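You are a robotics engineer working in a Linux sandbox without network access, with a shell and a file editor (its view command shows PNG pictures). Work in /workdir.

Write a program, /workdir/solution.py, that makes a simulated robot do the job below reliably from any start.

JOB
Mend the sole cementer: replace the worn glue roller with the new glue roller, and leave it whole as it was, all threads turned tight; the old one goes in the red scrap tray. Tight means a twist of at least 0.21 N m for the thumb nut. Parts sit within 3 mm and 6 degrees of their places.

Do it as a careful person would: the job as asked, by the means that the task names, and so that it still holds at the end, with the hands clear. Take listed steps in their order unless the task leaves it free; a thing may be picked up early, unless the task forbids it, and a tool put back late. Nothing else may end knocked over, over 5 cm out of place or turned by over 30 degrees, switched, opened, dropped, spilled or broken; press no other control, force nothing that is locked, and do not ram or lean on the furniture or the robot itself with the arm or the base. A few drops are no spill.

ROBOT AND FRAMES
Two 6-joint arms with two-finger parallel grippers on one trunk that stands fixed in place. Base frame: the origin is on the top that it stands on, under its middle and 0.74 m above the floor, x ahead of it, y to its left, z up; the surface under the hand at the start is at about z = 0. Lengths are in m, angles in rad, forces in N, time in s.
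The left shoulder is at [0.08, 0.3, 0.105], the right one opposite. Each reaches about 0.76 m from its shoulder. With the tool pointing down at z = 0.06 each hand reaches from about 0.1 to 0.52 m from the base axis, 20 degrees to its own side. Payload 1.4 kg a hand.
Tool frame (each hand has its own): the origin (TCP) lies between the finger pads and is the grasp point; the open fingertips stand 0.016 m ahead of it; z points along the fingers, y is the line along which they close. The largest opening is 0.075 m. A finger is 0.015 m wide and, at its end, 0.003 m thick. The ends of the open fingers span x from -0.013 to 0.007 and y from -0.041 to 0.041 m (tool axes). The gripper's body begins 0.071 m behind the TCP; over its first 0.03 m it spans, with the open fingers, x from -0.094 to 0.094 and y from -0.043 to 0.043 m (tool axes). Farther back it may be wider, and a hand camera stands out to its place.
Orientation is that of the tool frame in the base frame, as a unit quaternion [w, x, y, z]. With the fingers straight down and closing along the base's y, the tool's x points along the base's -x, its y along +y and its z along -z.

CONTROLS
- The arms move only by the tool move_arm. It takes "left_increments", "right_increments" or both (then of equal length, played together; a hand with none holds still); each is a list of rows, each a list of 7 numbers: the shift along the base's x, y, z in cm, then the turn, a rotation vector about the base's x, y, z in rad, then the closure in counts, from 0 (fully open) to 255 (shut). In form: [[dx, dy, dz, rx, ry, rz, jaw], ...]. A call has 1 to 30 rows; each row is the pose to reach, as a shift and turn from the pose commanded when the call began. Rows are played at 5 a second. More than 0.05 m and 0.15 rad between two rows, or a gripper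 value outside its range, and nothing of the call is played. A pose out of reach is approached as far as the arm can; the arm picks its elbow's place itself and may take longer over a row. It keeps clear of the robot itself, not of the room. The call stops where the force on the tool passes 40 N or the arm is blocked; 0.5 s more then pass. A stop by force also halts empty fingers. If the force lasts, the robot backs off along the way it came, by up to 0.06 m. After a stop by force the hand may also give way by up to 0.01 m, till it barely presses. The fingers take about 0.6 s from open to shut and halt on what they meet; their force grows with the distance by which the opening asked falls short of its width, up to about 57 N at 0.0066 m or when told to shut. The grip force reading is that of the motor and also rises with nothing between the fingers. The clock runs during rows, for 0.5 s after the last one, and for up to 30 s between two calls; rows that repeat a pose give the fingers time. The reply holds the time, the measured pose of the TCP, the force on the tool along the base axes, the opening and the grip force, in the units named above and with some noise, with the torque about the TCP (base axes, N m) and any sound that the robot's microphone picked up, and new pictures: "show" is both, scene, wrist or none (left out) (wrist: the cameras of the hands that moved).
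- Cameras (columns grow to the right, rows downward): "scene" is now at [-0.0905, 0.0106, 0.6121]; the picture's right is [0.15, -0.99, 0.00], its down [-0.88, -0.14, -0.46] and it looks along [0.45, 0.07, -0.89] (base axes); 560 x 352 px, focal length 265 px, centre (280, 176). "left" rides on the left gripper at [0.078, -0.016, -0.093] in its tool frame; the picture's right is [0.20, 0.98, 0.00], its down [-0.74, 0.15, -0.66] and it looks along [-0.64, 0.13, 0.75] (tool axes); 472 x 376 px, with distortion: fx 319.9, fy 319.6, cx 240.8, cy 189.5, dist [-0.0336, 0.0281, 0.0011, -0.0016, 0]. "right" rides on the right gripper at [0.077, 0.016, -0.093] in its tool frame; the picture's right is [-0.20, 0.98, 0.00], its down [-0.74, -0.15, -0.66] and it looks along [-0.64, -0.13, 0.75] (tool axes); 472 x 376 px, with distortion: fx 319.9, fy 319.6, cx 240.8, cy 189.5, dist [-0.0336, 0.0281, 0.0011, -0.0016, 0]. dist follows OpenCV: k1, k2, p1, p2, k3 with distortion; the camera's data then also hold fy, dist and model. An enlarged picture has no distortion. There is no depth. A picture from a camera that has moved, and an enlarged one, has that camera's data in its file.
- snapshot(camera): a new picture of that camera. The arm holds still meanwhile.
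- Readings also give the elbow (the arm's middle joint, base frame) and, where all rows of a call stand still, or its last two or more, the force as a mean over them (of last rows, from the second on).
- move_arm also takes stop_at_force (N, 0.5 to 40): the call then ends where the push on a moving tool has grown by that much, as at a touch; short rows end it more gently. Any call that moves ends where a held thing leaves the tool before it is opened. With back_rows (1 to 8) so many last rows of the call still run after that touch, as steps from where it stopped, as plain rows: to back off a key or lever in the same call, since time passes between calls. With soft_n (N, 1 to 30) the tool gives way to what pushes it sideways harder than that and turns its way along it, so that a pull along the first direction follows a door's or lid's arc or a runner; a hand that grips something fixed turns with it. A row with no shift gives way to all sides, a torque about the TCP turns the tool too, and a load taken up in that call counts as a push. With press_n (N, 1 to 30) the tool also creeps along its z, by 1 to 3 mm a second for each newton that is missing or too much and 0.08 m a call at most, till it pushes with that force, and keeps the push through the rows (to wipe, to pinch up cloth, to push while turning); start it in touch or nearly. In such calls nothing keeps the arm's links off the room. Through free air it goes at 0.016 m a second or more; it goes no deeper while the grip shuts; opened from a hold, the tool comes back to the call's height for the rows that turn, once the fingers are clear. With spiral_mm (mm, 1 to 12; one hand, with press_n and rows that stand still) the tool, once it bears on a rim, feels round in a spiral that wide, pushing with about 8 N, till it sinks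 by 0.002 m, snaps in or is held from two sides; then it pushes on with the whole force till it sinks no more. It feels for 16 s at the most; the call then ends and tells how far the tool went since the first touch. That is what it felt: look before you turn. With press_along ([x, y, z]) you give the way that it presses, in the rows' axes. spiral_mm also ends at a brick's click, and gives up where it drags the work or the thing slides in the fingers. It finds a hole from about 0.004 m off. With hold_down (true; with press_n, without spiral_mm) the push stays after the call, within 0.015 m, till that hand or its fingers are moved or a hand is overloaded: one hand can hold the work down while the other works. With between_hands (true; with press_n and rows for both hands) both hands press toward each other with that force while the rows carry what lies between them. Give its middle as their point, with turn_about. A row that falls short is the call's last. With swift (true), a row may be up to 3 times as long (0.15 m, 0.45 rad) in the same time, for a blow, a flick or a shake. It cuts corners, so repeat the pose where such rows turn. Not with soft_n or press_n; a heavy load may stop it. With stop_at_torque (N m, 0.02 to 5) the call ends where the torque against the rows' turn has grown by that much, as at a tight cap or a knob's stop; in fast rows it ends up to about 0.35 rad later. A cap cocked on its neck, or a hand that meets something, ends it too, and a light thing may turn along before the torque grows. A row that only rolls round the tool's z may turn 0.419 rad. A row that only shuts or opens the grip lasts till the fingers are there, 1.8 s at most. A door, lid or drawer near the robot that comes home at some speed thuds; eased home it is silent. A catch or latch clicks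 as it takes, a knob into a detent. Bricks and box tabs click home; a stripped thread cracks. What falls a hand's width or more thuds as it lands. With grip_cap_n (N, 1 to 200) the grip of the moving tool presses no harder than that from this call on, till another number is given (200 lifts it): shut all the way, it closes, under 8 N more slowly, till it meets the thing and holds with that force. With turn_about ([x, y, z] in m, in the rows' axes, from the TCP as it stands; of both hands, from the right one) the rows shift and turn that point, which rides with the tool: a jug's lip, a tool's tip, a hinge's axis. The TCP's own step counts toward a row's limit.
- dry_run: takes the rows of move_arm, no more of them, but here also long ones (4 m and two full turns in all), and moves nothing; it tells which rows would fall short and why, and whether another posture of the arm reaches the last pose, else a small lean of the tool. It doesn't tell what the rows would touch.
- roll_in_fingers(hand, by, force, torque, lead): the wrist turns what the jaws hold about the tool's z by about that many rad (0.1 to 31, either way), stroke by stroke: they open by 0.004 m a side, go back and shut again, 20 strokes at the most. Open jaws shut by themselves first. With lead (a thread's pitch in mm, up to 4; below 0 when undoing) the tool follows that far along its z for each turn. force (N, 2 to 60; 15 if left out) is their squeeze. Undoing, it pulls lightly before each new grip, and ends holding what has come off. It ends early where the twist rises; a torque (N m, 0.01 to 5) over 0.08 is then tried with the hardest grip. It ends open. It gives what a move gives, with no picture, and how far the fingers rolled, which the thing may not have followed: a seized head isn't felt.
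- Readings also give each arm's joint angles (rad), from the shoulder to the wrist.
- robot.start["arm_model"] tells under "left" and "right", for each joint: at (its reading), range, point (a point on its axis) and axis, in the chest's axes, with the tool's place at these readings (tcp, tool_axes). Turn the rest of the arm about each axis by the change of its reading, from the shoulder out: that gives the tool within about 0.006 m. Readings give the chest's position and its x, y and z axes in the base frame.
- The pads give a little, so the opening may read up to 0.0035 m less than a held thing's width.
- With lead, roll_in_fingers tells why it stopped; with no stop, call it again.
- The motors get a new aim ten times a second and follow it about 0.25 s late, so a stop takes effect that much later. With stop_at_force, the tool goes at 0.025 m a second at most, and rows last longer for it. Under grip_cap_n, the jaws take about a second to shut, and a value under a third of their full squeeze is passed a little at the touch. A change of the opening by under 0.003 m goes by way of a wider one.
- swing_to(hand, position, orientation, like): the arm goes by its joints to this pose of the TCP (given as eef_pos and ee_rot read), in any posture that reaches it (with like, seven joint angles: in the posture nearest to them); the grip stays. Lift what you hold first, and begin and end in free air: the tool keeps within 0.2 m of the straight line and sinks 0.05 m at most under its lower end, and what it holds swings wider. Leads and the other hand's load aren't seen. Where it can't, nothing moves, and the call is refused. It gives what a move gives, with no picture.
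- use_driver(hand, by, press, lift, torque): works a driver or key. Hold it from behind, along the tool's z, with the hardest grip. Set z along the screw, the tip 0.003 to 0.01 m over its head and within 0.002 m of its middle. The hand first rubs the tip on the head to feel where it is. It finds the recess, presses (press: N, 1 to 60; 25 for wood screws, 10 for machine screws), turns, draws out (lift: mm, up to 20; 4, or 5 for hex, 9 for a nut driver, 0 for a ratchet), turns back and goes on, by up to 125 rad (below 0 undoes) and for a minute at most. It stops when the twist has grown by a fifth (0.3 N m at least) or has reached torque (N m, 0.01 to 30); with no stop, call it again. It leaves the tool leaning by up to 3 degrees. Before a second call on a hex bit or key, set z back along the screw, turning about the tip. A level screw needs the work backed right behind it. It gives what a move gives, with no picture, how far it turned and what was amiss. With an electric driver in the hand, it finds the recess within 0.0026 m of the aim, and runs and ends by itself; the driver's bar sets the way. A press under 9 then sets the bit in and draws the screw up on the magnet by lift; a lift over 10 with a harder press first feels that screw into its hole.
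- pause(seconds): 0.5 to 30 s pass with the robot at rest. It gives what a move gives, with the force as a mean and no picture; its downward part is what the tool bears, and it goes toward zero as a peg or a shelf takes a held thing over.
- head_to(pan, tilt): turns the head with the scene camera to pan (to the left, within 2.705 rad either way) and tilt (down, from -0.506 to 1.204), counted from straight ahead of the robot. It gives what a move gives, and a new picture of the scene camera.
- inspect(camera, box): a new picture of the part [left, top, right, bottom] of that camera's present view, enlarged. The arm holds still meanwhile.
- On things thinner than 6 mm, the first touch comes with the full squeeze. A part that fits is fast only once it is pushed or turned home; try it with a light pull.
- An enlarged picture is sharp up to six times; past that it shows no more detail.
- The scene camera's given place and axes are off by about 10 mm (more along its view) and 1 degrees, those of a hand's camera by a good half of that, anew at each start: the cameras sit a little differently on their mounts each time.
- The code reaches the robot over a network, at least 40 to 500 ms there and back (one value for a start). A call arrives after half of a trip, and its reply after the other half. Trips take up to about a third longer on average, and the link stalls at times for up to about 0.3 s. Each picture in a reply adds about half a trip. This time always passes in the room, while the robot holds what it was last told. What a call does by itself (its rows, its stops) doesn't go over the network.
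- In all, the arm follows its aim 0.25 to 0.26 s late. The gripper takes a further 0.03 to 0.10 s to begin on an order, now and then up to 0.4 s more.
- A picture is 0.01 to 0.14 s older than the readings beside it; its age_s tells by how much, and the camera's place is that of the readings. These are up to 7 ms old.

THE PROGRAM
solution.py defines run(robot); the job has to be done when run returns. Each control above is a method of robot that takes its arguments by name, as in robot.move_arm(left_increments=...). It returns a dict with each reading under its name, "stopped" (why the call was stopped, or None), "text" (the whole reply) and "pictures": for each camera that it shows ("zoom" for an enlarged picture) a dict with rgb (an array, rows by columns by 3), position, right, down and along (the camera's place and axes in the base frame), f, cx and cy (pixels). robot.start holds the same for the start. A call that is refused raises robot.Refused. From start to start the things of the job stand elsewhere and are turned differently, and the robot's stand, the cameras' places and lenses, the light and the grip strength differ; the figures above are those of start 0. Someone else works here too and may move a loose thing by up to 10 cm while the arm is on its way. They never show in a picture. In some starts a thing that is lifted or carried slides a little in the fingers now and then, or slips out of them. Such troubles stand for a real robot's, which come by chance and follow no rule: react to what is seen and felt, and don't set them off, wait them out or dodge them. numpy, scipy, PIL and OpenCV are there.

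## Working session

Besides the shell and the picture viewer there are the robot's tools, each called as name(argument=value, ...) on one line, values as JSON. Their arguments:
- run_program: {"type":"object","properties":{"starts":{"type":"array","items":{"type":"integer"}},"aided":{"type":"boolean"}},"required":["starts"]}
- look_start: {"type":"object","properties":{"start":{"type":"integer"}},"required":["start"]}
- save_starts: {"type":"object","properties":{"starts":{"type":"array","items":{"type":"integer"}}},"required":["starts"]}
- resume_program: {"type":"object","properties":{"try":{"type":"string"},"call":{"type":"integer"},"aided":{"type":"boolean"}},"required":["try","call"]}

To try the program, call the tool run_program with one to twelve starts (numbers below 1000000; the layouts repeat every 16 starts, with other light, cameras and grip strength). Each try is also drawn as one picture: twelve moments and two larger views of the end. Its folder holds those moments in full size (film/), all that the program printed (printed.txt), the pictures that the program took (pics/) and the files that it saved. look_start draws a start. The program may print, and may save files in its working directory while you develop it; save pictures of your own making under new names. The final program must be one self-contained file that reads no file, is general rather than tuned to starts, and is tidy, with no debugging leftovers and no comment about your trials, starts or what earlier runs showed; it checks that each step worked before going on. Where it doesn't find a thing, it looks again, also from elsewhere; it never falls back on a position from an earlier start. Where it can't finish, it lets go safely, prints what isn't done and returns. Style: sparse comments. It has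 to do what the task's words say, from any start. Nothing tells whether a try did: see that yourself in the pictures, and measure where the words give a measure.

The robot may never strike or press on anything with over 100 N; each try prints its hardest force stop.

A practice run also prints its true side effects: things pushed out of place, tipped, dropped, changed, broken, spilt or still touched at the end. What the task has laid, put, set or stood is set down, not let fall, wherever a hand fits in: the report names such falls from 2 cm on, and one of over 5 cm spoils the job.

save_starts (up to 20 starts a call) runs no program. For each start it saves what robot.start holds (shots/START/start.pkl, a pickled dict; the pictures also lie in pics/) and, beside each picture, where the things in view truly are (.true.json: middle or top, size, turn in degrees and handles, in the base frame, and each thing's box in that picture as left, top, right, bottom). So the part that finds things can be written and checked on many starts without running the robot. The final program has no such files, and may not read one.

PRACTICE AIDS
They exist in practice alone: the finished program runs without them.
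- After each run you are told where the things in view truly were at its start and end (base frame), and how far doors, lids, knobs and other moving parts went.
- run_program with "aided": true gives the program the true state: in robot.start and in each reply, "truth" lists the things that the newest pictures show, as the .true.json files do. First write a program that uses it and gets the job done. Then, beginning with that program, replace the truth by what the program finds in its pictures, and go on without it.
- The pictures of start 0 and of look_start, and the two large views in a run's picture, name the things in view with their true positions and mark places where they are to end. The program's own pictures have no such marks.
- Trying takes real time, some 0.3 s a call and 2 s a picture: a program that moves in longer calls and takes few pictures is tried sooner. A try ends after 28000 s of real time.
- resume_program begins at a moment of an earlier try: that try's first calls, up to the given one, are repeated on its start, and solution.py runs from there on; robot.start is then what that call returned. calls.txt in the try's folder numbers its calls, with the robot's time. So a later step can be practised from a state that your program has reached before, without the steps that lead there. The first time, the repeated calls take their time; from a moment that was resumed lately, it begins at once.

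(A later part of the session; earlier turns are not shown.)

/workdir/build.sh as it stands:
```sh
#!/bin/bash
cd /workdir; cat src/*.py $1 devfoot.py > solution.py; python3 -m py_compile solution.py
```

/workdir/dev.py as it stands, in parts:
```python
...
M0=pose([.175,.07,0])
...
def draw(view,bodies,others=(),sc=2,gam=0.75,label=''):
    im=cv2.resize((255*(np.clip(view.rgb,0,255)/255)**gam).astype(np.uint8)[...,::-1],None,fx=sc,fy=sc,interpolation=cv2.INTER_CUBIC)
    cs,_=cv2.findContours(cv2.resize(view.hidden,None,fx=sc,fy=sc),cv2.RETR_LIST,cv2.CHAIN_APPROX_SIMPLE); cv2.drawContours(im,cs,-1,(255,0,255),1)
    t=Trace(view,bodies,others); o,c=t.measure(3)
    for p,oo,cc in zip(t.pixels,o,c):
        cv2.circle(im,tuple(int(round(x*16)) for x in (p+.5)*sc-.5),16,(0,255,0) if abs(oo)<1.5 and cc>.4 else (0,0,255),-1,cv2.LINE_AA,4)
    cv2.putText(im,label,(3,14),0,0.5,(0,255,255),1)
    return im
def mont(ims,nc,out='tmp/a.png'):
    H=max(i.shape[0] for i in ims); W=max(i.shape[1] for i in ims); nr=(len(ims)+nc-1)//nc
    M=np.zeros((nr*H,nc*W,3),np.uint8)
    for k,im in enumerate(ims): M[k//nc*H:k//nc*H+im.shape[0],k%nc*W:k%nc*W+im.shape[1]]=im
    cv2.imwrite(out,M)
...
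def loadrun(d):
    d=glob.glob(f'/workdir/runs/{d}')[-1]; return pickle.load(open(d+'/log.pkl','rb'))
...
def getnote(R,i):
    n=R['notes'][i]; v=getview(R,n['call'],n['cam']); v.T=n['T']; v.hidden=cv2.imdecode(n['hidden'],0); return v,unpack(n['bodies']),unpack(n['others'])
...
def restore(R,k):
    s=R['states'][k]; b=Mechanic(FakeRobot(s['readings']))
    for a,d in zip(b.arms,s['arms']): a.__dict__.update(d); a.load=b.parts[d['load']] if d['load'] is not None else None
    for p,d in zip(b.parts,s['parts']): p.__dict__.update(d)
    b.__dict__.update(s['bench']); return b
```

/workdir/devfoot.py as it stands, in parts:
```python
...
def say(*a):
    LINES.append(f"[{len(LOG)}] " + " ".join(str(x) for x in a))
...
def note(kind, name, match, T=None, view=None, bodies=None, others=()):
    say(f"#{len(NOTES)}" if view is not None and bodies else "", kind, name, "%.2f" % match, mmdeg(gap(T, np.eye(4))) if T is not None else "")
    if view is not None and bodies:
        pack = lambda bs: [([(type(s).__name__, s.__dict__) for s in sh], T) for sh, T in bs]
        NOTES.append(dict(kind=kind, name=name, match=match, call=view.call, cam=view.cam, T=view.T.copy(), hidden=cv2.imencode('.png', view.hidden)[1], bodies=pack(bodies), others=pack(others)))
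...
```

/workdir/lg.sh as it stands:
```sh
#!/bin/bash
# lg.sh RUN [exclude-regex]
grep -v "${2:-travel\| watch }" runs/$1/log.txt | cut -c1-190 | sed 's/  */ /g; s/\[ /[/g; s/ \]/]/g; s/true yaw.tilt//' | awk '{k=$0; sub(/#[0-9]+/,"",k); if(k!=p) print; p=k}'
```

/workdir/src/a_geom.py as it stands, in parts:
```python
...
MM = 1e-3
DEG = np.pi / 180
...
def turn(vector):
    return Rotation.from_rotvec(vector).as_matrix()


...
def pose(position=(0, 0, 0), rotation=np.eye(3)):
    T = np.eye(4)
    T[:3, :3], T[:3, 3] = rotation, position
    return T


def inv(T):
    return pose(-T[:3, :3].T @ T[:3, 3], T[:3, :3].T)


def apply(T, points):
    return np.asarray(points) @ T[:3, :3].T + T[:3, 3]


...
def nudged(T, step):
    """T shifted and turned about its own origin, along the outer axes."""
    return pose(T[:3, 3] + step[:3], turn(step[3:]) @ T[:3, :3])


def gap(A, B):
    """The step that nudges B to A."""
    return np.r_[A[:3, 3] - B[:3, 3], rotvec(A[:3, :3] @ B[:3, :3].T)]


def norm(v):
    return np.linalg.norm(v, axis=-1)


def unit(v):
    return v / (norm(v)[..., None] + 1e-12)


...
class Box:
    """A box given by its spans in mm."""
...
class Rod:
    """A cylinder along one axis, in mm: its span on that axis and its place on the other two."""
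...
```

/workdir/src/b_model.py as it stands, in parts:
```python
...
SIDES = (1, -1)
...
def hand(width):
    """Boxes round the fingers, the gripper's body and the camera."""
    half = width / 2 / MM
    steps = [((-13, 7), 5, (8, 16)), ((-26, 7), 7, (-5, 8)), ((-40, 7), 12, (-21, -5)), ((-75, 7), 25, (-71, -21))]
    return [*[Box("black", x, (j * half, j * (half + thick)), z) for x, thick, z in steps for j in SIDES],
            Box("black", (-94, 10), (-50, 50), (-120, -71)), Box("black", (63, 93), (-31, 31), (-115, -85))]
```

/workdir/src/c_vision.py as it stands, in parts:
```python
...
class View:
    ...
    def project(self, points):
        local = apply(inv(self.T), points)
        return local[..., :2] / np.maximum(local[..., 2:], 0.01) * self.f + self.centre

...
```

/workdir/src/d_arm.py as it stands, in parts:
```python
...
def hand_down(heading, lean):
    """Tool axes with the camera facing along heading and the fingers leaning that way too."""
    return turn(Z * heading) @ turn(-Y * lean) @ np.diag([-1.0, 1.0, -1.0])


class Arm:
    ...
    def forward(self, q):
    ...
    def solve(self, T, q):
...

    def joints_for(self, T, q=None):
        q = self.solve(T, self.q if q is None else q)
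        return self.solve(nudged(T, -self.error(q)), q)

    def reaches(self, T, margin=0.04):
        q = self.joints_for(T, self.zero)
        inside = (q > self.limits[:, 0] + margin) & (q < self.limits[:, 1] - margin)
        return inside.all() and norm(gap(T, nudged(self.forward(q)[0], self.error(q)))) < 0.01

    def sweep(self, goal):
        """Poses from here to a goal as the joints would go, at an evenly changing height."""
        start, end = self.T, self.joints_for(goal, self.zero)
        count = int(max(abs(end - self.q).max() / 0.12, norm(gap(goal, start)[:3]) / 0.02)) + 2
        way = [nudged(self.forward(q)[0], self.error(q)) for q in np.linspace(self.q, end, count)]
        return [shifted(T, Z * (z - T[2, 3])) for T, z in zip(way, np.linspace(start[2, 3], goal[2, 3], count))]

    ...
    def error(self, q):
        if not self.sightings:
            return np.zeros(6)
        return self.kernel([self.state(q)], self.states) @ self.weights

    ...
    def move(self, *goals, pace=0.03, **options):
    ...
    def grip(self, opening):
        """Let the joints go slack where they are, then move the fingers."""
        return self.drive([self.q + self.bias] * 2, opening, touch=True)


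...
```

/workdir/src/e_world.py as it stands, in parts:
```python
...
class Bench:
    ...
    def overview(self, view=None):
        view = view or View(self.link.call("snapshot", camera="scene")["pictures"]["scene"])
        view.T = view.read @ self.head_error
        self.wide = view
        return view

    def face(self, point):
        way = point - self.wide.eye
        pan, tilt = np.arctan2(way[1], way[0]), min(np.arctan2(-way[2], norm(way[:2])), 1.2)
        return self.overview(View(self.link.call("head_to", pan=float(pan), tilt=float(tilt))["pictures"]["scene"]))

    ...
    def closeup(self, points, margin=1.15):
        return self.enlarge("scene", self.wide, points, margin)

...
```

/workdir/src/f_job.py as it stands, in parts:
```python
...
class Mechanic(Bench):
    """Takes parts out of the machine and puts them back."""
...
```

```bash
cd /workdir; ./lg.sh 015_start107 "travel\| watch \| sight \|seized thumb" | sed -n '/step 13/,$p' | cut -c1-150
```

```text
[261] ===== step 13 t=469.9 ['scrap', 'left', 'worn glue roller']
[270] seized worn glue roller 0.0436 54.9
[271] lift [0.4 -1.1 -2.1 0. -0.2 0.] [1. 0.3 -6.5] 0.0434
[272] lift [1.3 -2.7 0.5 -0.8 -0.5 0.3] [0.4 0.6 -5.5] 0.0434
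[274] #66 measure worn glue roller n=83 0.70 [-0.2 0.7 1. 0.7 0. -0.2]
[274] check worn glue roller at [175.4 71.8 77.4] rot [0. -0.4 0.] err [0.4 -0.2 1.4]  -90.0 1
[275] lift [0.2 -2. -1.3 -0.6 -0.4 0.1] [0.4 0.7 -5.6] 0.0434
[276] lift [1.1 -3.2 -0.6 -0.8 -0.4 0.1] [-0.4 0.2 -5.7] 0.0434
[277] lift [1. -2.9 -1.9 -0.7 -0.4 0.1] [-0.8 1. -5.7] 0.0434
[278] lift [0.5 -2.8 -0.7 -1. -0.5 0.1] [-1.3 1.8 -5.7] 0.0434
[279] #68 survey scrap tray 0.63 [232.7 397.8 -1.4 -0.2 -0.1 7.]
[280] #69 locate scrap tray 0.52 [227.8 400.2 -1.7 -0.5 0. 7.8]
[280] #70 locate scrap tray 0.52 [227.9 400.2 -1.7 0. -0.7 -172.2]
[280] check scrap tray at [247.3 393.6 15.8] rot [0. -0.7 -172.2] err [-0.7 1.6 -2.2]  -81.0 0
[283] #72 measure scrap tray n=70 0.92 [2.5 -0.5 -2.8 -1. 0.1 1.5]
[283] check scrap tray at [244.8 393.4 13.1] rot [0. 0.8 -170.7] err [-3.2 1.4 -4.9]  -81.0 0
[285] #74 measure worn glue roller n=75 0.69 [-0. -0.1 -0.3 -0.5 -0. 0.1]
[285] check worn glue roller at [245.4 390.9 65.1] rot [0.2 3.1 -169.9] err [-1.6 2.9 0.1]  100.0 2
[288] down 0.003 [-0.6 0.2 2. 0.3 0.1 -0.1] [-0.4 -0.4 6.7]
[292] #76 measure worn glue roller n=76 0.84 [4.4 0.2 0.6 0.9 -0. -0.1]
[292] check worn glue roller at [240.7 388.5 26.1] rot [0.1 0.6 -170.8] err [-2.3 2.5 0.1]  99.0 12
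[292] ===== step 14 t=506.0 ['rest', 'left']
[293] ===== step 15 t=512.0 ['locate', 'new glue roller', 'orange']
[294] #77 survey new glue roller 0.69 [251.6 -204. -0.2 -0. 0. -7.6]
[295] #78 locate new glue roller 0.76 [250.3 -203.9 30. -0.2 0. -0.1]
[295] #79 locate new glue roller 0.64 [250.5 -204.3 29.7 -0. -0. -180.]
[295] check new glue roller at [269.3 -206.8 30.] rot [-0.2 0. -0.1] err [0.3 -0.8 0.]  -90.0 7
[295] ===== step 16 t=512.0 ['mount', 'right', 'new glue roller']
[297] #81 measure new glue roller n=89 0.85 [-0.3 2.3 2.3 -0.5 -0. 0.5]
[297] check new glue roller at [269. -204.4 32.3] rot [-0.7 0. 0.4] err [-0. 1.6 2.3]  -90.0 7
[299] #83 measure new glue roller n=93 0.88 [0.3 0.9 -0.2 0.1 -0. -0.1]
[299] check new glue roller at [269.3 -203.5 32.1] rot [-0.6 0. 0.3] err [0.3 2.5 2.1]  -90.0 7
[304] seized new glue roller 0.0434 55.1
[305] lift [1.2 0.5 -1.1 0.1 -0.1 -0.] [-0.4 0.8 -4.9] 0.0434
[306] lift [0.6 0.3 -1. 0.1 -0.2 -0.] [-0.3 -0.2 -5.8] 0.0434
[307] lift [1.4 0.7 -0.4 0.1 -0.2 0.1] [-0.2 -0.7 -6.3] 0.0434
[308] #86 measure new glue roller n=98 0.76 [-0.4 0.6 -2.1 0.4 -0. -0.3]
[308] check new glue roller at [269.9 -202.5 79.6] rot [-0.1 -0.1 0.1] err [-0.1 3.5 0.6]  -90.0 7
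[311] #88 measure new glue roller n=155 0.67 [0.3 0.1 -0.1 0. 0. 0.3]
[311] check new glue roller at [175.9 76.3 172.1] rot [1. -0.1 0.4] err [-0.1 0.3 0.1]  -90.0 8
[315] #91 measure new glue roller n=89 0.71 [-0.1 0.3 -0.1 0.1 0. -0.1]
[315] check new glue roller at [174.3 73.1 78.1] rot [-0.5 0.2 -0.5] err [0.3 0.1 0.1]  -90.0 7
[319] hover [-0.4 -0. 21.3 0.1 0.1 0.]
[320] push 2.4 [-0.2 0.5 13.8 0.4 -0.1 -0.] [0.3 0.6 -2.]
[321] push 2.4 [0.2 1. 6.5 0.3 -0.1 -0.] [0.6 0. -1.4]
[322] push 4.3 [-0.2 1.1 0.9 0.3 -0.1 -0.] [0.1 1.3 1.8]
[326] #94 measure new glue roller n=53 0.70 [2. -1.2 -0.2 -1.1 -0. 1.9]
[326] check new glue roller at [176.6 74. 52.9] rot [-0.9 -0.1 1.9] err [0.6 -1. 0.9]  -90.0 7
[328] #96 measure new glue roller n=151 0.84 [-1. 0.9 -1.2 0.9 -0. -1.7]
[328] check new glue roller at [175.7 74.9 51.8] rot [0. -0.1 0.2] err [-0.3 -0.1 -0.2]  -90.0 7
[328] ===== step 17 t=548.2 ['mount', 'right', 'gap block']
[330] #99 measure gap block n=59 0.64 [0.2 -0.2 -0.1 -0.3 -0.6 -0.1]
[330] check gap block at [346.2 -164.4 30.] rot [0.5 1.1 179.8] err [-0.8 4.6 0.]  -90.0 0
[332] #101 measure gap block n=66 0.65 [-1.2 0.3 -0. 0.4 0.7 0.3]
[332] check gap block at [347.4 -164.8 29.8] rot [0.6 -1.7 -179.9] err [0.4 4.2 -0.2]  -90.0 0
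[336] seized gap block 0.0027 54.8
[337] lift [-0.4 -0.1 -3.7 -0.2 0.6 0.1] [-0.5 -0.8 -3.9] 0.0027
[338] #104 measure gap block n=47 0.70 [0.1 -0.6 0.3 -0.5 -0.4 -0.1]
[338] check gap block at [346.9 -164.4 41.6] rot [-0.9 -1.2 -180.] err [-0.1 5.6 1.6]  -90.0 1
[341] #106 measure gap block n=155 0.85 [0.2 0.6 0.9 0.3 0.5 -0.4]
[341] check gap block at [175.2 -13.5 175.5] rot [-0.4 1.1 180.] err [0.2 -0.5 0.5]  -90.0 0
[345] #109 measure gap block n=133 0.79 [-0.1 -0.2 0.3 -0.1 0.1 -0.2]
[345] check gap block at [174.9 -14. 154.7] rot [-0.5 -0.1 179.7] err [-0.1 -0. 0.7]  -90.0 1
[348] hover [-0.6 -0.3 55.7 0.1 0.1 0.]
[349] push 8.8 [0.3 2.2 54.1 1. -0.4 0.] [2.3 1.5 6.8]
[351] wiggled 9.1 [2.2 3.6 53.9 1.4 -0.8 0.2] [-0.1 -1.5 2.3]
[353] hover [-0.3 -0. 56.1 -0.3 0.1 -0.]
[354] push 9.3 [0. 1.1 54.4 1.2 -0.5 0.] [1.6 2.3 5.8]
[356] wiggled 0.8 [-0.6 0.6 46.7 0. 0.1 -0.1] [1.9 1.5 1.2]
[357] push 0.2 [-0.6 -0.3 33.9 -0.1 0. 0.] [0.7 2.2 1.2]
[358] push 1.7 [-0.4 0.2 23.1 -0.1 0.2 0.] [0.3 1.6 0.7]
[359] push 1.1 [-0.6 -0.1 10.3 -0.1 0.2 -0.1] [0.2 1.5 0.9]
[360] push 4.5 [-0.4 1. 1.3 0.5 -0. -0.1] [1.5 3.4 4.8]
[364] #112 measure gap block n=63 0.77 [-1.1 0.4 -1.5 0.1 -0.1 -0.2]
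[364] check gap block at [175.3 -13.1 93.8] rot [0.1 -0.4 179.7] err [0.3 -0.1 -0.2]  -90.0 0
[366] #114 measure gap block n=194 0.88 [-0. 0.3 0.5 0.2 0.3 0.5]
[366] check gap block at [175.2 -13.4 94.2] rot [0.4 0.1 -179.8] err [0.2 -0.4 0.2]  -90.0 0
[366] ===== step 18 t=594.0 ['rest', 'right']
[367] ===== step 19 t=599.6 ['mount', 'left', 'gap block']
[369] #117 measure gap block n=58 0.65 [-0.4 -0.4 0.6 -0.2 0. -0.]
[369] check gap block at [347.5 108.7 27.5] rot [0.8 0.3 0.4] err [-0.5 -2.3 -2.5]  90.0 0
[371] #119 measure gap block n=71 0.67 [0.1 0.4 -0.4 0.8 0.1 -0.2]
[371] check gap block at [347.5 109.3 26.7] rot [1.5 0.4 0.2] err [-0.5 -1.7 -3.3]  90.0 0
[375] seized gap block 0.0027 55.0
[376] lift [-0.3 0.1 -5.2 0.4 0.4 -0.1] [-0.1 -0.3 -3.8] 0.0027
[377] #122 measure gap block n=47 0.73 [-0.1 0.1 0.3 -1. -0.5 0.1]
[377] check gap block at [347.2 109.4 37.] rot [1. 0.3 0.2] err [-0.8 -2.6 -2.]  90.0 1
[380] #124 measure gap block n=159 0.79 [-0.1 0.9 0.9 0.4 0.5 0.2]
[380] check gap block at [175.2 154.4 180.1] rot [0.4 0. -0.] err [0.2 0.4 0.1]  90.0 1
[384] #127 measure gap block n=147 0.78 [0.1 0. 0.2 -0.1 0.2 0.]
[384] check gap block at [173.9 155.2 154.] rot [0.2 0.2 -0.] err [-0.1 0.2 1.]  90.0 1
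[385] hover [-0.7 0.1 56.4 0.2 0.2 -0.]
[386] push -1.2 [0.5 0.2 44.7 0.1 -0.2 0.2] [0.9 -2. 1.3]
[387] push -0.7 [-0.2 0.3 32.8 -0.1 -0.3 0.3] [1.8 -0.6 1.6]
[388] push -1.0 [-0. -0.1 20.4 -0.1 -0.2 0.2] [-0.2 -1.4 -0.3]
[389] push -1.0 [-0. -0.1 8.1 -0. -0.2 0.2] [-0.2 -1.4 -0.2]
[390] push 3.6 [-0.2 -0.1 0.1 -0.5 -0.4 0.1] [-0.2 0.6 4.1]
[394] #130 measure gap block n=61 0.77 [0.4 -1.5 -0.9 1. 0.2 0.2]
[394] check gap block at [175.3 152.4 92.9] rot [0.5 -0.2 0.3] err [0.3 -1.6 -1.1]  90.0 0
[396] #132 measure gap block n=142 0.81 [0. 0.8 0.7 0. -0.3 -0.5]
[396] check gap block at [175.1 153.2 93.6] rot [0.5 -0.5 -0.2] err [0.1 -0.8 -0.4]  90.0 0
[396] ===== step 20 t=629.9 ['rest', 'left']
[397] ===== step 21 t=636.2 ['mount', 'right', 'pressure roller']
[399] #135 measure pressure roller n=62 0.62 [0.2 0.6 -0.7 0.2 0. -0.]
[399] check pressure roller at [171.8 -162.5 14.4] rot [0.5 0. -0.] err [-0.2 3.5 -2.6]  -90.0 11
[401] #137 measure pressure roller n=66 0.60 [-0.1 0.8 0.4 -0.8 -0. 0.1]
[401] check pressure roller at [171.6 -161.7 14.9] rot [-0.2 0. 0.1] err [-0.4 4.3 -2.1]  -90.0 11
[408] seized pressure roller 0.0337 55.2
[409] lift [1.1 1.2 0.9 0.5 -0.5 0.] [-0.3 0.7 -5.5] 0.0337
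[410] #140 measure pressure roller n=58 0.56 [0.6 0.4 -1.1 1.4 -0. 0.2]
[410] check pressure roller at [173.7 -160.1 29.8] rot [1.7 -0.6 0.3] err [1.7 4.9 -3.2]  -90.0 11
[413] #142 measure pressure roller n=78 0.61 [-1. -3.1 2.4 -1.1 0. -0.5]
[413] check pressure roller at [173.9 67.7 171.7] rot [0. -0.1 -0.3] err [-0.1 -0.3 -0.3]  -90.0 11
[417] #145 measure pressure roller n=105 0.68 [-0.2 -0.1 0.1 -0.1 -0. -0.]
[417] check pressure roller at [174.7 71.4 128.7] rot [-0.9 0.1 0.] err [-0.3 0.4 -0.3]  -90.0 10
[422] hover [-0.3 -0.6 30.3 -0. -0.1 -0.1]
[423] push 2.9 [0.3 1.4 22.3 0.5 -0.2 -0.1] [1. 3. -2.]
[424] push -0.5 [0.1 0.6 7.6 0.3 -0.1 -0.2] [-0.2 1.2 -2.8]
[425] push 5.4 [-0.1 1. 1.7 0.5 -0. -0.] [0.2 0.9 3.]
[429] #148 measure pressure roller n=76 0.81 [0.3 0.7 -1. 0.4 0. 0.3]
[429] check pressure roller at [174.7 71.6 98.9] rot [1. -0.1 0.2] err [-0.3 0.6 -1.1]  -90.0 11
[431] #150 measure pressure roller n=130 0.74 [-0. -1.1 0.1 0.4 -0. 0.]
[431] check pressure roller at [174.7 70.5 99.] rot [1.3 -0.1 0.2] err [-0.3 -0.5 -1.]  -90.0 11
[431] ===== step 22 t=667.9 ['rest', 'right']
[432] ===== step 23 t=674.6 ['mount', 'left', 'bridge plate']
[434] #153 measure bridge plate n=91 0.94 [0.5 0.2 -0. -0.1 -0. -0.1]
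[434] check bridge plate at [276.6 67.6 25.] rot [-0.2 0. -0.3] err [-0.4 -0.4 -1.]  -90.0 0
[436] #155 measure bridge plate n=89 0.94 [-0.1 0. -0.1 -0.1 0. 0.1]
[436] check bridge plate at [276.5 67.6 24.8] rot [-0.3 0. -0.2] err [-0.5 -0.4 -1.2]  -90.0 0
[440] seized bridge plate 0.0137 55.3
[441] lift [-1.5 0.9 -6.2 0.8 0.6 -0.1] [0.2 1.3 -5.3] 0.0137
[442] #158 measure bridge plate n=88 0.94 [-0.2 -0.2 0.3 0.1 -0. -0.]
[442] check bridge plate at [274.9 68.6 33.1] rot [0.8 0.7 -0.2] err [-0.1 -1.4 -0.9]  -90.0 1
[445] #160 measure bridge plate n=178 0.91 [-0. 0.7 0.2 -0. -0.3 -0.]
[445] check bridge plate at [173.9 69.7 159.2] rot [0.8 0.3 -0.1] err [-0.1 -0.3 0.2]  -90.0 1
[449] #163 measure bridge plate n=178 0.90 [-0. -0.2 -0.1 0. -0. -0.]
[449] check bridge plate at [174.4 71.2 154.3] rot [0.3 0. 0.1] err [-0.6 0.2 0.3]  -90.0 0
[451] hover [0.1 -0.5 21.4 -0.1 -0.1 0.]
[452] push 0.5 [-0.3 0. 11.4 -0. -0.1 0.1] [0.9 -3. -0.8]
[453] push 0.7 [-0.1 0.1 4.3 -0.2 -0.2 0.1] [0.3 -1.9 -1.2]
[454] push 3.3 [-0.6 0.6 0. -0.1 -0.2 0.] [1.2 -2.3 3.6]
[458] #166 measure bridge plate n=86 0.94 [0.7 -0.1 -0.2 0.1 0.2 0.2]
[458] check bridge plate at [175.1 70.5 131.8] rot [-0.1 0.1 0.2] err [0.1 -0.5 -0.2]  -90.0 0
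[460] #168 measure bridge plate n=216 0.88 [0. 0.2 0.2 0.1 0. 0.]
[460] check bridge plate at [175.1 70.7 132.] rot [0. 0.1 0.2] err [0.1 -0.3 0.]  -90.0 0
[460] ===== step 24 t=698.9 ['mount', 'left', 'thumb nut']
[462] #171 measure thumb nut n=37 0.75 [-0.1 1.6 0.5 0.1 -0.1 0.]
[462] check thumb nut at [344.3 21.3 8.4] rot [-0.1 -0.5 -0.2] err [1.3 0.3 0.4]  -88.0 0
[464] #173 measure thumb nut n=38 0.74 [0.2 -0.3 -0.1 0.2 0.1 0.]
[464] check thumb nut at [344.5 21. 8.4] rot [0. -0.5 -0.2] err [1.5 0. 0.4]  -88.0 0
[469] lift [-1. 1.1 -6.9 0.7 0.5 0.] [-0.9 1.2 -2.3] 0.0286
[470] #176 measure thumb nut n=27 0.79 [0.5 -0.6 -0.3 0.1 -0.1 -0.]
[470] check thumb nut at [343.9 21.7 16.1] rot [0.8 -0.1 -0.2] err [0.9 -0.3 1.1]  -88.0 1
[473] #178 measure thumb nut n=38 0.81 [0.1 -0.1 -0. 0.4 -0.1 -0.]
[473] check thumb nut at [200.2 134.6 154.5] rot [0.9 0.1 37.1] err [0.2 -0.4 0.5]  -50.0 1
[477] #181 measure thumb nut n=37 0.79 [-0. 0. -0. 0. -0. 0.]
[477] check thumb nut at [198.5 136.2 150.1] rot [-0. -0.2 37.3] err [-0.5 0.2 0.1]  -50.0 1
[478] hover [-0.2 0.2 12.1 0. -0.1 0.2]
[479] push 2.5 [-0. 0.1 7.9 -0.1 -0.2 0.] [2.8 -1.9 5.9]
[480] turned [0.7 0.2 7.7 -0.3 -0.8 -87.7] [32. 47. 10.]
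[481] check thumb nut at [199.7 136.2 141.2] rot [-0.5 -0.6 -50.5] err [0.7 0.2 0.2]  -138.0 0
[482] pull 0.2 0.0286 [-1.4 4.8 -10.]
[486] check thumb nut at [199. 136. 140.4] rot [0. 0. 37.2] err [0. 0. -0.6]  -138.0 0
[504] check thumb nut at [199. 136. 138.1] rot [0. 0. 37.2] err [0. 0. 0.1]  -115.0 0
[522] check thumb nut at [199. 136. 135.8] rot [0. 0. 37.2] err [0. 0. -0.2]  -99.0 0
[537] >> move_arm stopped in row 24 (left hand): the torque grew by the amount asked; the commanded pose is now the measured one ['stopped in row 24 (
[538] twist -74 0.08 j6 -2.5 0.0272
[539] twist -78 0.22 j6 -2.7 0.0272
[540] twist -82 0.29 j6 -2.9 0.027
[541] twist -86 0.26 j6 -3.7 0.0268
[542] twist -90 0.41 j6 -4.0 0.0268
[545] check thumb nut at [199. 136. 133.5] rot [0. 0. 37.2] err [0. 0. 0.5]  -73.0 0
[548] >> move_arm stopped in row 2 (left hand): the torque grew by the amount asked; the commanded pose is now the measured one ['stopped in row 2 (le
[549] twist 84 0.46 j6 -3.5 0.027
[550] twist 80 0.49 j6 -4.4 0.027
[550] strokes 13
[551] check thumb nut at [199. 136. 133.5] rot [0. 0. 37.2] err [0. 0. 0.5]  -79.0 0
[553] ===== step 25 t=920.6 ['rest', 'left']
[554] ===== step 26 t=923.6 ['mount', 'right', 'thumb nut']
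[556] #190 measure thumb nut n=35 0.71 [0.9 -3.6 1.1 -0.1 0. 0.]
[556] check thumb nut at [345.3 -79.1 6.7] rot [-0.7 0. -0.1] err [-1.7 0.9 -1.3]  -44.0 0
[558] #192 measure thumb nut n=34 0.72 [0.9 -0.6 0.4 -0.1 0.1 -0.]
[558] check thumb nut at [346.3 -79.7 7.1] rot [-0.8 0.1 -0.1] err [-0.7 0.3 -0.9]  -44.0 0
[566] lift [-0.1 -0.2 -3.6 -0.2 0.2 0.1] [0.8 -1. -2.8] 0.0286
[567] #195 measure thumb nut n=22 0.79 [0.2 1.8 0.7 -0.9 0.1 -0.]
[567] check thumb nut at [346.3 -78.1 19.3] rot [-1.9 0.4 -0.1] err [-2.7 1.9 0.3]  -44.0 1
[570] #197 measure thumb nut n=22 0.74 [0.1 0.2 -0.4 -0.1 -0.1 -0.]
[570] check thumb nut at [150.9 5. 155.4] rot [0.2 0.2 -13.1] err [-0.1 -1. 0.4]  -57.0 2
[574] #200 measure thumb nut n=19 0.75 [0.1 0.2 0. -0.1 0. -0.]
[574] check thumb nut at [151.2 3.9 150.4] rot [-0. -0.2 -13.2] err [0.2 -1.1 0.4]  -57.0 1
[575] hover [-0.5 0.1 13.9 0.3 -0.1 -0.1]
[576] push 2.6 [-0.3 -0.4 8. 0.1 -0.1 -0.1] [0.1 1.8 2.9]
[577] turned [-0.2 0.1 7.9 1.1 -0.4 -87.5] [-85. 15. 14.]
[578] check thumb nut at [150.8 4.1 141.4] rot [1.2 -0.3 -100.5] err [-0.2 0.1 0.4]  -144.0 0
[579] pull 0.5 0.0286 [-2. -3.9 -11.3]
[583] check thumb nut at [151. 4. 140.4] rot [0. 0. -13.] err [-0. -0. -0.6]  -145.0 0
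[601] check thumb nut at [151. 4. 138.1] rot [0. 0. -13.] err [-0. -0. 0.1]  -122.0 0
[619] check thumb nut at [151. 4. 135.8] rot [0. 0. -13.] err [-0. -0. -0.2]  -110.0 0
[634] >> move_arm stopped in row 22 (right hand): the torque grew by the amount asked; the commanded pose is now the measured one ['stopped in row 22 
[635] twist -65 0.15 j6 2.0 0.0283
[636] twist -69 0.21 j6 2.7 0.0283
[637] twist -73 0.24 j6 3.1 0.0283
[638] twist -77 0.33 j6 3.0 0.0283
[639] twist -81 0.33 j6 3.6 0.0283
[640] twist -85 0.42 j6 3.9 0.0281
[641] twist -89 0.52 j6 3.7 0.0281
[644] check thumb nut at [151. 4. 133.5] rot [0. 0. -13.] err [-0. -0. 0.5]  -85.0 0
[647] >> move_arm stopped in row 2 (right hand): the torque grew by the amount asked; the commanded pose is now the measured one ['stopped in row 2 (r
[648] twist 83 0.25 j6 3.6 0.0266
[649] twist 79 0.54 j6 5.6 0.0266
[650] twist 75 0.55 j6 5.9 0.0266
[650] strokes 13
[651] check thumb nut at [151. 4. 133.5] rot [0. 0. -13.] err [-0. -0. 0.5]  -89.0 0
[653] ===== step 27 t=1149.7 ['rest', 'right']
[654] real 1487 cpu 72
```

```bash
cd /workdir; ls runs/015_start105 runs/015_start105/film; python3 - <<'E'
from dev import *
R=loadrun('015_start105')
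n,k,r=R['log'][167]; print(np.array(k['right_increments'])[:,:6]); print(r['truth'])
im=cv2.imread('runs/015_start105/film.png'); cv2.imwrite('tmp/a.png',im[600:])
E
```

```text
runs/015_start105:
calls.txt
film
film.png
log.pkl
log.txt
pics
printed.txt
solution.py

runs/015_start105/film:
00_0s.png
01_13s.png
02_39s.png
03_56s.png
04_80s.png
05_96s.png
06_125s.png
07_160s.png
08_207s.png
09_248s.png
10_313s.png
11_367s.png
[[  0.36  -0.36   0.64   0.06  -0.01  -0.01]
 [  2.04   0.05   0.62   0.06  -0.02  -0.11]
 [  3.64  -0.     0.49   0.05  -0.02  -0.21]
 [  5.13  -0.41  -0.42  -0.01  -0.    -0.31]
 [  6.7   -0.69  -0.42  -0.01  -0.    -0.41]
 [  8.38  -0.85  -0.63  -0.01  -0.    -0.51]
 [  9.74  -1.63  -1.78  -0.03  -0.    -0.61]
 [ 11.21  -2.24  -2.65  -0.03  -0.    -0.7 ]
 [ 12.65  -2.95  -4.62  -0.03  -0.    -0.8 ]
 [ 13.35  -3.37  -7.06  -0.03  -0.    -0.85]
 [ 14.06  -3.79  -9.49  -0.04  -0.    -0.9 ]
 [ 15.4   -4.7  -11.21  -0.04   0.    -1.  ]
 [ 16.68  -5.68 -12.07  -0.04   0.    -1.1 ]
 [ 17.89  -6.75 -12.81  -0.04   0.    -1.19]
 [ 19.15  -7.79 -13.15  -0.04   0.01  -1.29]]
[{'name': 'new glue roller', 'centre': [0.269, -0.206, 0.03], 'size': [0.158, 0.044, 0.044], 'yaw': -90.0, 'tilt': 7, 'foot_top_z': [0.005, 0.055]}, {'name': 'bridge plate', 'centre': [0.175, 0.07, 0.132], 'size': [0.164, 0.072, 0.028], 'yaw': -90.0, 'tilt': 0, 'foot_top_z': [0.118, 0.146]}, {'name': 'gap block', 'centre': [0.175, -0.014, 0.094], 'size': [0.062, 0.052, 0.06], 'yaw': -90.0, 'tilt': 0, 'foot_top_z': [0.064, 0.124]}, {'name': 'gap block', 'centre': [0.175, 0.154, 0.094], 'size': [0.062, 0.052, 0.06], 'yaw': 90.0, 'tilt': 0, 'foot_top_z': [0.064, 0.124]}, {'name': 'thumb nut', 'centre': [0.224, -0.125, 0.008], 'size': [0.03, 0.03, 0.015], 'yaw': -44.0, 'tilt': 0, 'foot_top_z':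 [0.0, 0.015]}, {'name': 'thumb nut', 'centre': [0.344, 0.024, 0.008], 'size': [0.03, 0.03, 0.015], 'yaw': -89.0, 'tilt': 0, 'foot_top_z': [0.0, 0.015]}, {'name': 'worn glue roller', 'centre': [0.175, 0.074, 0.052], 'size': [0.158, 0.044, 0.044], 'yaw': -90.0, 'tilt': 0, 'foot_top_z': [0.03, 0.074]}, {'name': 'red scrap tray', 'top': [0.232, 0.4, 0.004], 'size': [0.214, 0.104], 'yaw': -68.0}, {'name': 'scrap tray', 'centre': [0.232, 0.4, 0.018], 'size': [0.22, 0.11, 0.035], 'yaw': -68.0, 'tilt': 0, 'foot_top_z': [0.0, 0.035]}, {'name': 'leaflet', 'centre': [0.495, 0.121, 0.133], 'size': [0.42, 0.193, 0.265], 'yaw': -83.0, 'tilt': 0, 'foot_top_z': [0.0, 0.265]}, {'name': 'heel block', 'centre': [-0.05, 0.29, 0.032], 'size': [0.042, 0.061, 0.063], 'yaw': 179.0, 'tilt': 0, 'foot_top_z': [0.0, 0.063]}]
```

View /workdir/tmp/a.png

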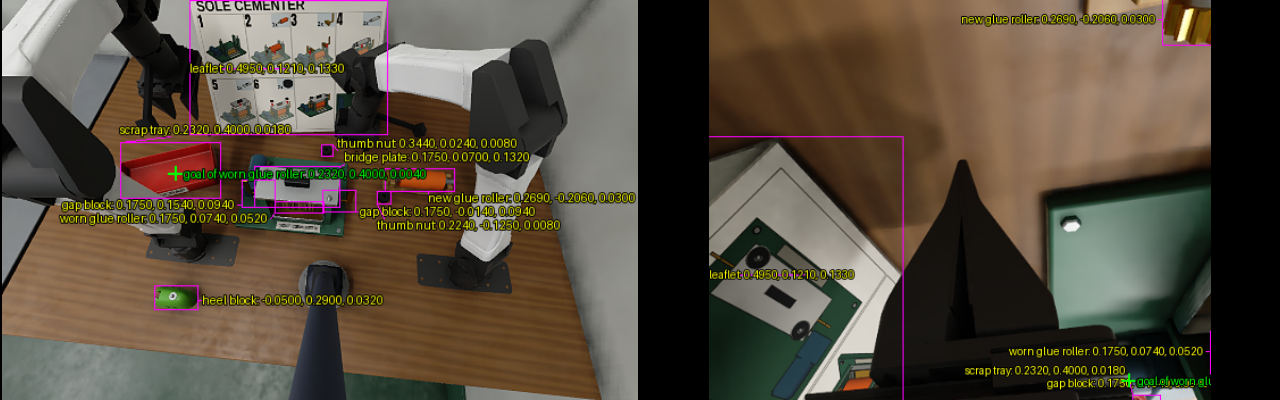

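```bash
cd /workdir; python3 - <<'E'
from dev import *
R=loadrun('015_start101'); b=restore(R,3); arm=b.left
print(arm.limits, arm.zero)
goal=pose(arm.shoulder * [1, 1, 0] + (0.22, 0.03 * arm.side, 0.17), hand_down(0, 10 * DEG))
way=arm.sweep(goal)
for T in way[:6]+way[-2:]: 
    q=arm.joints_for(T,arm.zero); print(T[:3,3],q,arm.reaches(T),norm(gap(T, nudged(arm.forward(q)[0], arm.error(q)))))
E
./lg.sh 015_start102 "travel\| watch \|seized thumb" | sed -n '/step 16/,/step 17/p' | cut -c1-150 | tail -22; grep -h "out of reach" runs/015_start1*/log.txt | cut -c1-400;  grep -B3 "out of reach" runs/015_start111/log.txt | cut -c1-150
```

```text
[[-2.58  3.02]
 [-1.54  2.06]
 [ 0.03  3.05]
 [-1.54  1.54]
 [ 0.03  3.11]
 [-2.06  2.06]] [0.01 0.46 1.17 1.53 1.56 0.01]
[0.34 0.03 0.04] [ 0.76  0.64  1.32  1.2   1.45 -0.72] True 0.004945790106101554
[0.35 0.05 0.05] [ 0.71  0.6   1.36  1.2   1.46 -0.68] True 0.00514561583819737
[0.36 0.07 0.05] [ 0.66  0.56  1.39  1.2   1.46 -0.64] True 0.005367087797856482
[0.36 0.1  0.06] [ 0.61  0.51  1.43  1.2   1.47 -0.59] True 0.005613676277023993
[0.36 0.12 0.07] [ 0.56  0.47  1.46  1.21  1.47 -0.55] True 0.005889226184400544
[0.36 0.14 0.08] [ 0.51  0.43  1.5   1.21  1.48 -0.51] True 0.006197327257925289
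[0.29 0.32 0.16] [-0.03 -0.06  1.75  1.38  1.53 -0.03] False 0.011155912138746676
[0.28 0.33 0.17] [-0.08 -0.1   1.75  1.41  1.54  0.02] False 0.01166585414834515
[312] #87 sight right n=54 w=1.3 sd=1.2 0.76 [-0.7 -0.5 -0.1 -0.1 0.2 0.1]
[313] #88 measure new glue roller n=165 0.73 [0.2 -0.3 0.1 0. 0. 0.3]
[313] check new glue roller at [172.6 75.8 173.7] rot [1.6 0.5 0.4] err [-0.4 -0.2 0.7]  -90.0 7
[316] #90 sight right n=149 w=1.3 sd=0.2 0.66 [1.8 -1.4 -1. -0.2 -0.2 -0.]
[317] #91 measure new glue roller n=83 0.70 [-0.1 0.4 -0. -0.2 0. -0.2]
[317] check new glue roller at [176.1 73.2 78.1] rot [-0.5 -0.3 -0.8] err [0.1 0.2 0.1]  -91.0 7
[322] hover [-0.5 0.3 20.3 0.1 -0.1 -0.1]
[323] push 6.7 [0.7 2.8 17.5 0.8 -0.2 -0.] [0.6 -0.1 2.7]
[325] wiggled 6.8 [0.4 3. 17.4 0.9 -0.2 0.2] [0.6 -1.4 1.9]
[330] hover [-0.3 0.3 20.7 0. 0. -0.2]
[331] push 1.0 [0.3 -0.1 12.7 0.2 -0.5 -0.3] [-0.6 -0.9 -1.8]
[332] push 1.0 [1.1 -0.5 5. 0.3 -0.4 -0.5] [0.2 0.5 -1.2]
[333] push 5.8 [0.4 -0.1 2.2 0.3 -0.4 -0.4] [-0.8 -1.7 1.6]
[335] wiggled 6.4 [1. 0.5 2.5 0.6 -0.3 -0.7] [-0.5 0.4 2.5]
[337] open [1.9 5.8 2.7 1.9 -1. -0.5] [-0.7 -1.1 1.2] [-11. -2. -6.]
[341] #93 sight right n=151 w=1.3 sd=0.3 0.75 [-0.2 0.3 -0.2 -0.1 0.1 -0.]
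[341] #94 measure new glue roller n=52 0.72 [-3.4 -6.9 -7.4 -5.1 -0. 2.4]
[341] check new glue roller at [176.9 80.7 49.2] rot [-1.6 -1.6 1.4] err [1.9 5.7 -2.8]  -90.0 7
[342] #95 sight right n=166 w=1.3 sd=0.3 0.75 [-0. 0. 0.1 -0.1 0. -0.]
[343] #96 measure new glue roller n=135 0.81 [-1.7 -5.9 1.8 2.1 0. -1.3]
[343] check new glue roller at [175.3 74.8 51.3] rot [0.5 -1.6 0.1] err [0.3 -0.2 -0.7]  -90.0 7
[343] ===== step 17 t=568.2 ['mount', 'right', 'gap block']
[154]    >> move_arm None ['right hand out of reach, approached as far as the arm can: row 1 (row 1: joint 4 at its end (1 is at the shoulder); short by 0.007 m and 0.0 rad)']
[158]    >> move_arm None ['right hand out of reach, approached as far as the arm can: row 1 (row 1: joint 4 at its end (1 is at the shoulder); short by 0.003 m and 0.017 rad)']
```

```bash
cd /workdir; python3 - <<'E'
s=open('src/d_arm.py').read()
s=s.replace('''        q = self.solve(T, self.q if q is None else q)
        return self.solve(nudged(T, -self.error(q)), q)
''','''        for _ in range(3):
            q = self.solve(nudged(T, -self.error(q)), q)
        return q
''').replace("def joints_for(self, T, q=None):","def joints_for(self, T, q):")
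open('src/d_arm.py','w').write(s)
E
cat > exp.py <<'E'

def trial(robot):
    b = Mechanic(robot); arm = b.right
    b.overview()
    P = np.array([0.2, -0.02, 0.36])
    look = unit(P - b.wide.eye)
    z = unit(np.array([0.35, 1, 0]) - look * (np.array([0.35, 1, 0]) @ look))
    x0 = np.cross(look, z)
    arm.move(pose([0.36, -0.25, 0.26], hand_down(0.2, 50 * DEG)), pose(P, hand_down(1.2, 85 * DEG)))
    for k, y in enumerate((look, None, -look)):
        if y is None: y = np.cross(z, -look)
        R = np.c_[np.cross(y, z), y, z]
        say(arm.joints_for(pose(P, R), arm.q), arm.reaches(pose(P, R)))
        arm.move(pose(P, R), opening=0.044)
        b.face(P - z * 0.07)
        v = b.closeup(apply(arm.T, [(-.1, -.06, .02), (.1, .06, -.18)]), 1.1)
        note("hand", "", 1, arm.T, v, [(hand(arm.width), arm.T)])
    arm.grip(0.075)
    v = b.closeup(apply(arm.T, [(-.1, -.06, .02), (.1, .06, -.18)]), 1.1)
    y = np.cross(z, -look); arm.move(pose(P, np.c_[np.cross(y, z), y, z]))
    v = b.closeup(apply(arm.T, [(-.1, -.06, .02), (.1, .06, -.18)]), 1.1)
    note("hand", "", 1, arm.T, v, [(hand(arm.width), arm.T)])
E
./build.sh exp.py; cat show.py
```

```text
# show.py RUNGLOB ncols scale items...   item: N (note overlay), rN (note raw), cN (call picture raw)
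from dev import *
R=loadrun(sys.argv[1]); nc=int(sys.argv[2]); sc=float(sys.argv[3]); ims=[]
for a in sys.argv[4:]:
    if '_' in a: R=loadrun(a); continue
    if a[0] in 'rc':
        v=getnote(R,int(a[1:]))[0] if a[0]=='r' else getview(R,int(a[1:])-1)
        p=R['log'][v.call if hasattr(v,'call') else (R['notes'][int(a[1:])]['call'] if a[0]=='r' else int(a[1:])-1)][2]['pictures']; im=cv2.imdecode(list(p.values())[0]['rgb'],1)
        im=cv2.resize((255*(im/255)**.75).astype(np.uint8),None,fx=sc,fy=sc,interpolation=cv2.INTER_CUBIC); cv2.putText(im,a,(3,14),0,.5,(0,255,255),1); ims.append(im)
    else: n=R['notes'][int(a)]; ims.append(draw(*getnote(R,int(a)),sc=sc,label=f"{a} {n['kind']} {n['match']:.2f}"))
mont(ims,nc)
```

run_program(starts=[1], aided=true)

```text
start 1: the program ran to its end; ended at 30 s after 15 calls; force stops 0; side effects: none; picture: runs/016_start1/film.png
truly, at the start (base frame, m): new glue roller middle [0.269, -0.206, 0.03], turned -90.0 degrees; bridge plate middle [0.175, 0.07, 0.132], turned -90.0 degrees; gap block middle [0.175, -0.014, 0.094], turned -90.0 degrees; gap block middle [0.175, 0.154, 0.094], turned 90.0 degrees; thumb nut middle [0.151, 0.004, 0.134], turned -90.0 degrees; thumb nut middle [0.199, 0.136, 0.134], turned -90.0 degrees; worn glue roller middle [0.175, 0.074, 0.052], turned -90.0 degrees; leaflet middle [0.534, 0.156, 0.133], turned -88.0 degrees; scrap tray middle [0.226, 0.383, 0.018], turned -117.0 degrees
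truly, at the end (base frame, m): new glue roller middle [0.269, -0.206, 0.03], turned -90.0 degrees; bridge plate middle [0.175, 0.07, 0.132], turned -90.0 degrees; gap block middle [0.175, -0.014, 0.094], turned -90.0 degrees; gap block middle [0.175, 0.154, 0.094], turned 90.0 degrees; thumb nut middle [0.151, 0.004, 0.134], turned -90.0 degrees; thumb nut middle [0.199, 0.136, 0.134], turned -90.0 degrees; worn glue roller middle [0.175, 0.074, 0.052], turned -90.0 degrees; red scrap tray top [0.226, 0.383, 0.004], turned -117.0 degrees; leaflet middle [0.534, 0.156, 0.133], turned -88.0 degrees; scrap tray middle [0.226, 0.383, 0.018], turned -117.0 degrees
```

```bash
cd /workdir; cat runs/016_start1/log.txt | cut -c1-250; cat > t13.py <<'E'
from dev import *
R=loadrun('016_start1'); ims=[]
for i in range(len(R['notes'])):
    v,bs,_=getnote(R,i); T=bs[0][1]
    side=abs((v.eye-T[:3,3])@T[:3,1])>abs((v.eye-T[:3,3])@T[:3,0])
    # rectify onto the tool's middle plane, 2 px per mm
    a,z=np.meshgrid(np.arange(-125,125,.5),np.arange(-200,30,.5))
    P=np.stack([a,0*a,z] if side else [0*a,a,z],-1)*MM
    px=v.project(apply(T,P)).astype(np.float32)
    im=cv2.remap((255*(np.clip(v.rgb,0,255)/255)**.55).astype(np.uint8)[...,::-1],px,None,cv2.INTER_CUBIC)
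    for k in range(-120,125,20):
        cv2.line(im,((k+125)*2,0),((k+125)*2,460),(0,200,200) if k==0 else (200,200,0),1) if k%40==0 else 0; cv2.putText(im,str(k),((k+125)*2-10,455),0,.3,(0,255,255))
    for k in range(-200,30,20):
        cv2.line(im,(0,(k+200)*2),(500,(k+200)*2),(0,200,200) if k==0 else (200,200,0),1) if k%40==0 else 0; cv2.putText(im,str(k),(0,(k+200)*2),0,.3,(0,255,255))
    ims.append(im)
mont(ims,2)
E
python3 t13.py
```

```text
[2] [ 1.  -0.8  2.6 -0.3  1.3 -2.4] False
[3]    >> move_arm None ['right hand out of reach, approached as far as the arm can: row 18 (row 18: joint 6 at its end (1 is at the shoulder); short by 0.003 m and 0.157 rad)']
[5] #0 hand  1.00 [202.6 -21.7 360.3 -85.   -7.9 -33.2]
[5] [ 0.7 -0.7  2.5 -0.4  0.9 -4. ] False
[6]    >> move_arm None ['right hand out of reach, approached as far as the arm can: row 1 (row 1: joint 6 at its end (1 is at the shoulder); short by 0.003 m and 0.122 rad)']
[8] #1 hand  1.00 [202.7 -21.7 359.3 -85.2  -7.8 -33.2]
[8] [ 0.7 -0.7  2.3 -0.1  0.9  0.7] True
[11] #2 hand  1.00 [199.7 -21.  360.7 -34.4  91.2  88.2]
[14]    >> move_arm None ['right hand out of reach, approached as far as the arm can: row 12 (row 12: joint 6 at its end (1 is at the shoulder); short by 0.001 m and 0.14 rad)']
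[15] #3 hand  1.00 [ 200.6  -21.4  361.2  -35.3 -111.  -126.3]
[15] real 29 cpu 0
```

View /workdir/tmp/a.png

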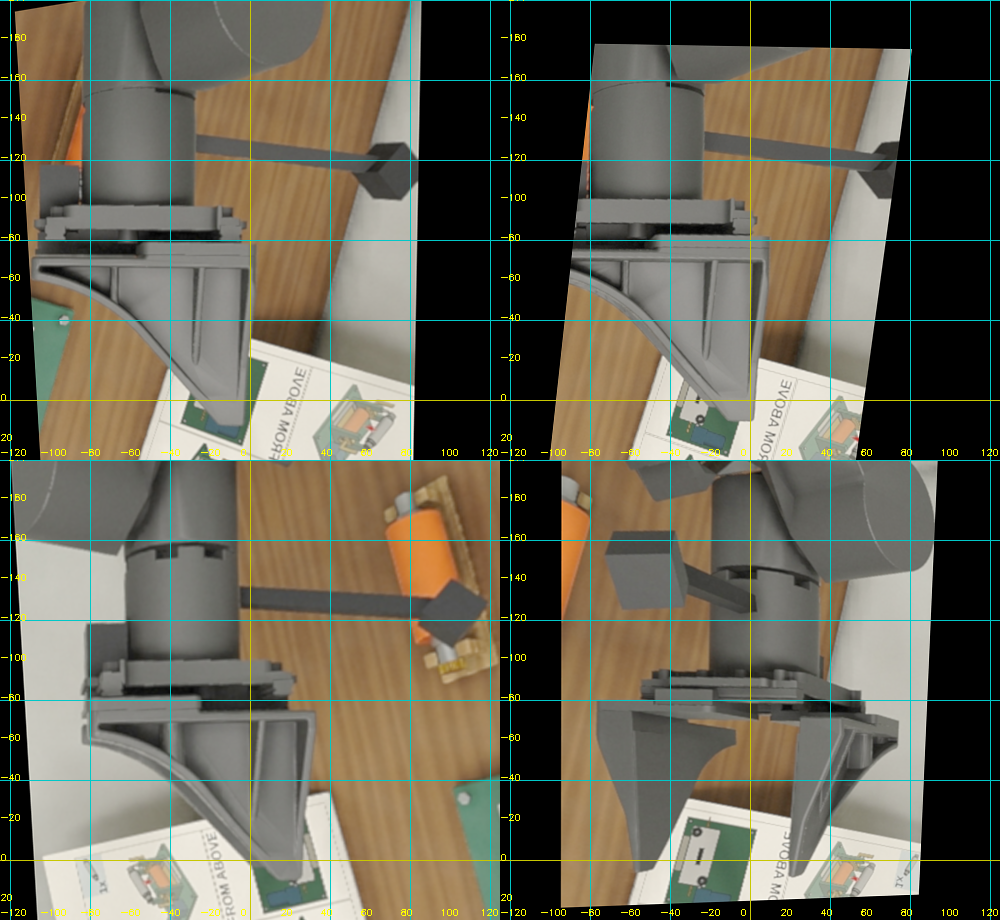

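```bash
cd /workdir; cat > t14.py <<'E'
from dev import *
R=loadrun('015_start107'); ims=[]
CR=[Box("beech",(-30,30),(-75,75),(0,5)),*[Box("beech",(i*9,i*20),(j*59,j*69),(5,36)) for i in SIDES for j in SIDES]]
for i in (78,81,86):
    v,bs,ot=getnote(R,i); T=getnote(R,78)[1][0][1].copy() ; T[2,3]=0
    ims.append(draw(v,[(CR,T)],bs,sc=1.3))
v,bs,ot=getnote(R,77); M=R['states'][5]['parts'][0]['T']; W=M@inv(M0)
L=W@pose((.503,.14,0),turn(Z*7*DEG))@pose((-.0965,0,0),turn(Y*36*DEG))
ims.append(draw(v,[([Box("plate",(0,2),(-210,210),(0,326))],L),([Rod("black",2,(0,10),50),Rod("black",2,(0,400),18)],W),([Box("black",(-36,36),(-100,100),(0,20)),Rod("black",2,(0,105),40)],W@pose((.06,.3,0))),([Box("black",(-36,36),(-100,100),(0,20)),Rod("black",2,(0,105),40)],W@pose((.06,-.3,0)))],sc=1.3))
mont(ims,2); print(R['start']['arm_model']['left']['point'])
E
python3 t14.py
```

```text
[[0.06, 0.3, -0.0409], [0.08, 0.2998, 0.0], [0.08, 0.2998, 0.0], [0.0997, 0.2996, 0.2633], [0.3518, 0.2974, 0.2551], [0.3906, 0.2971, 0.1807], [0.3507, 0.2973, 0.1458]]
```

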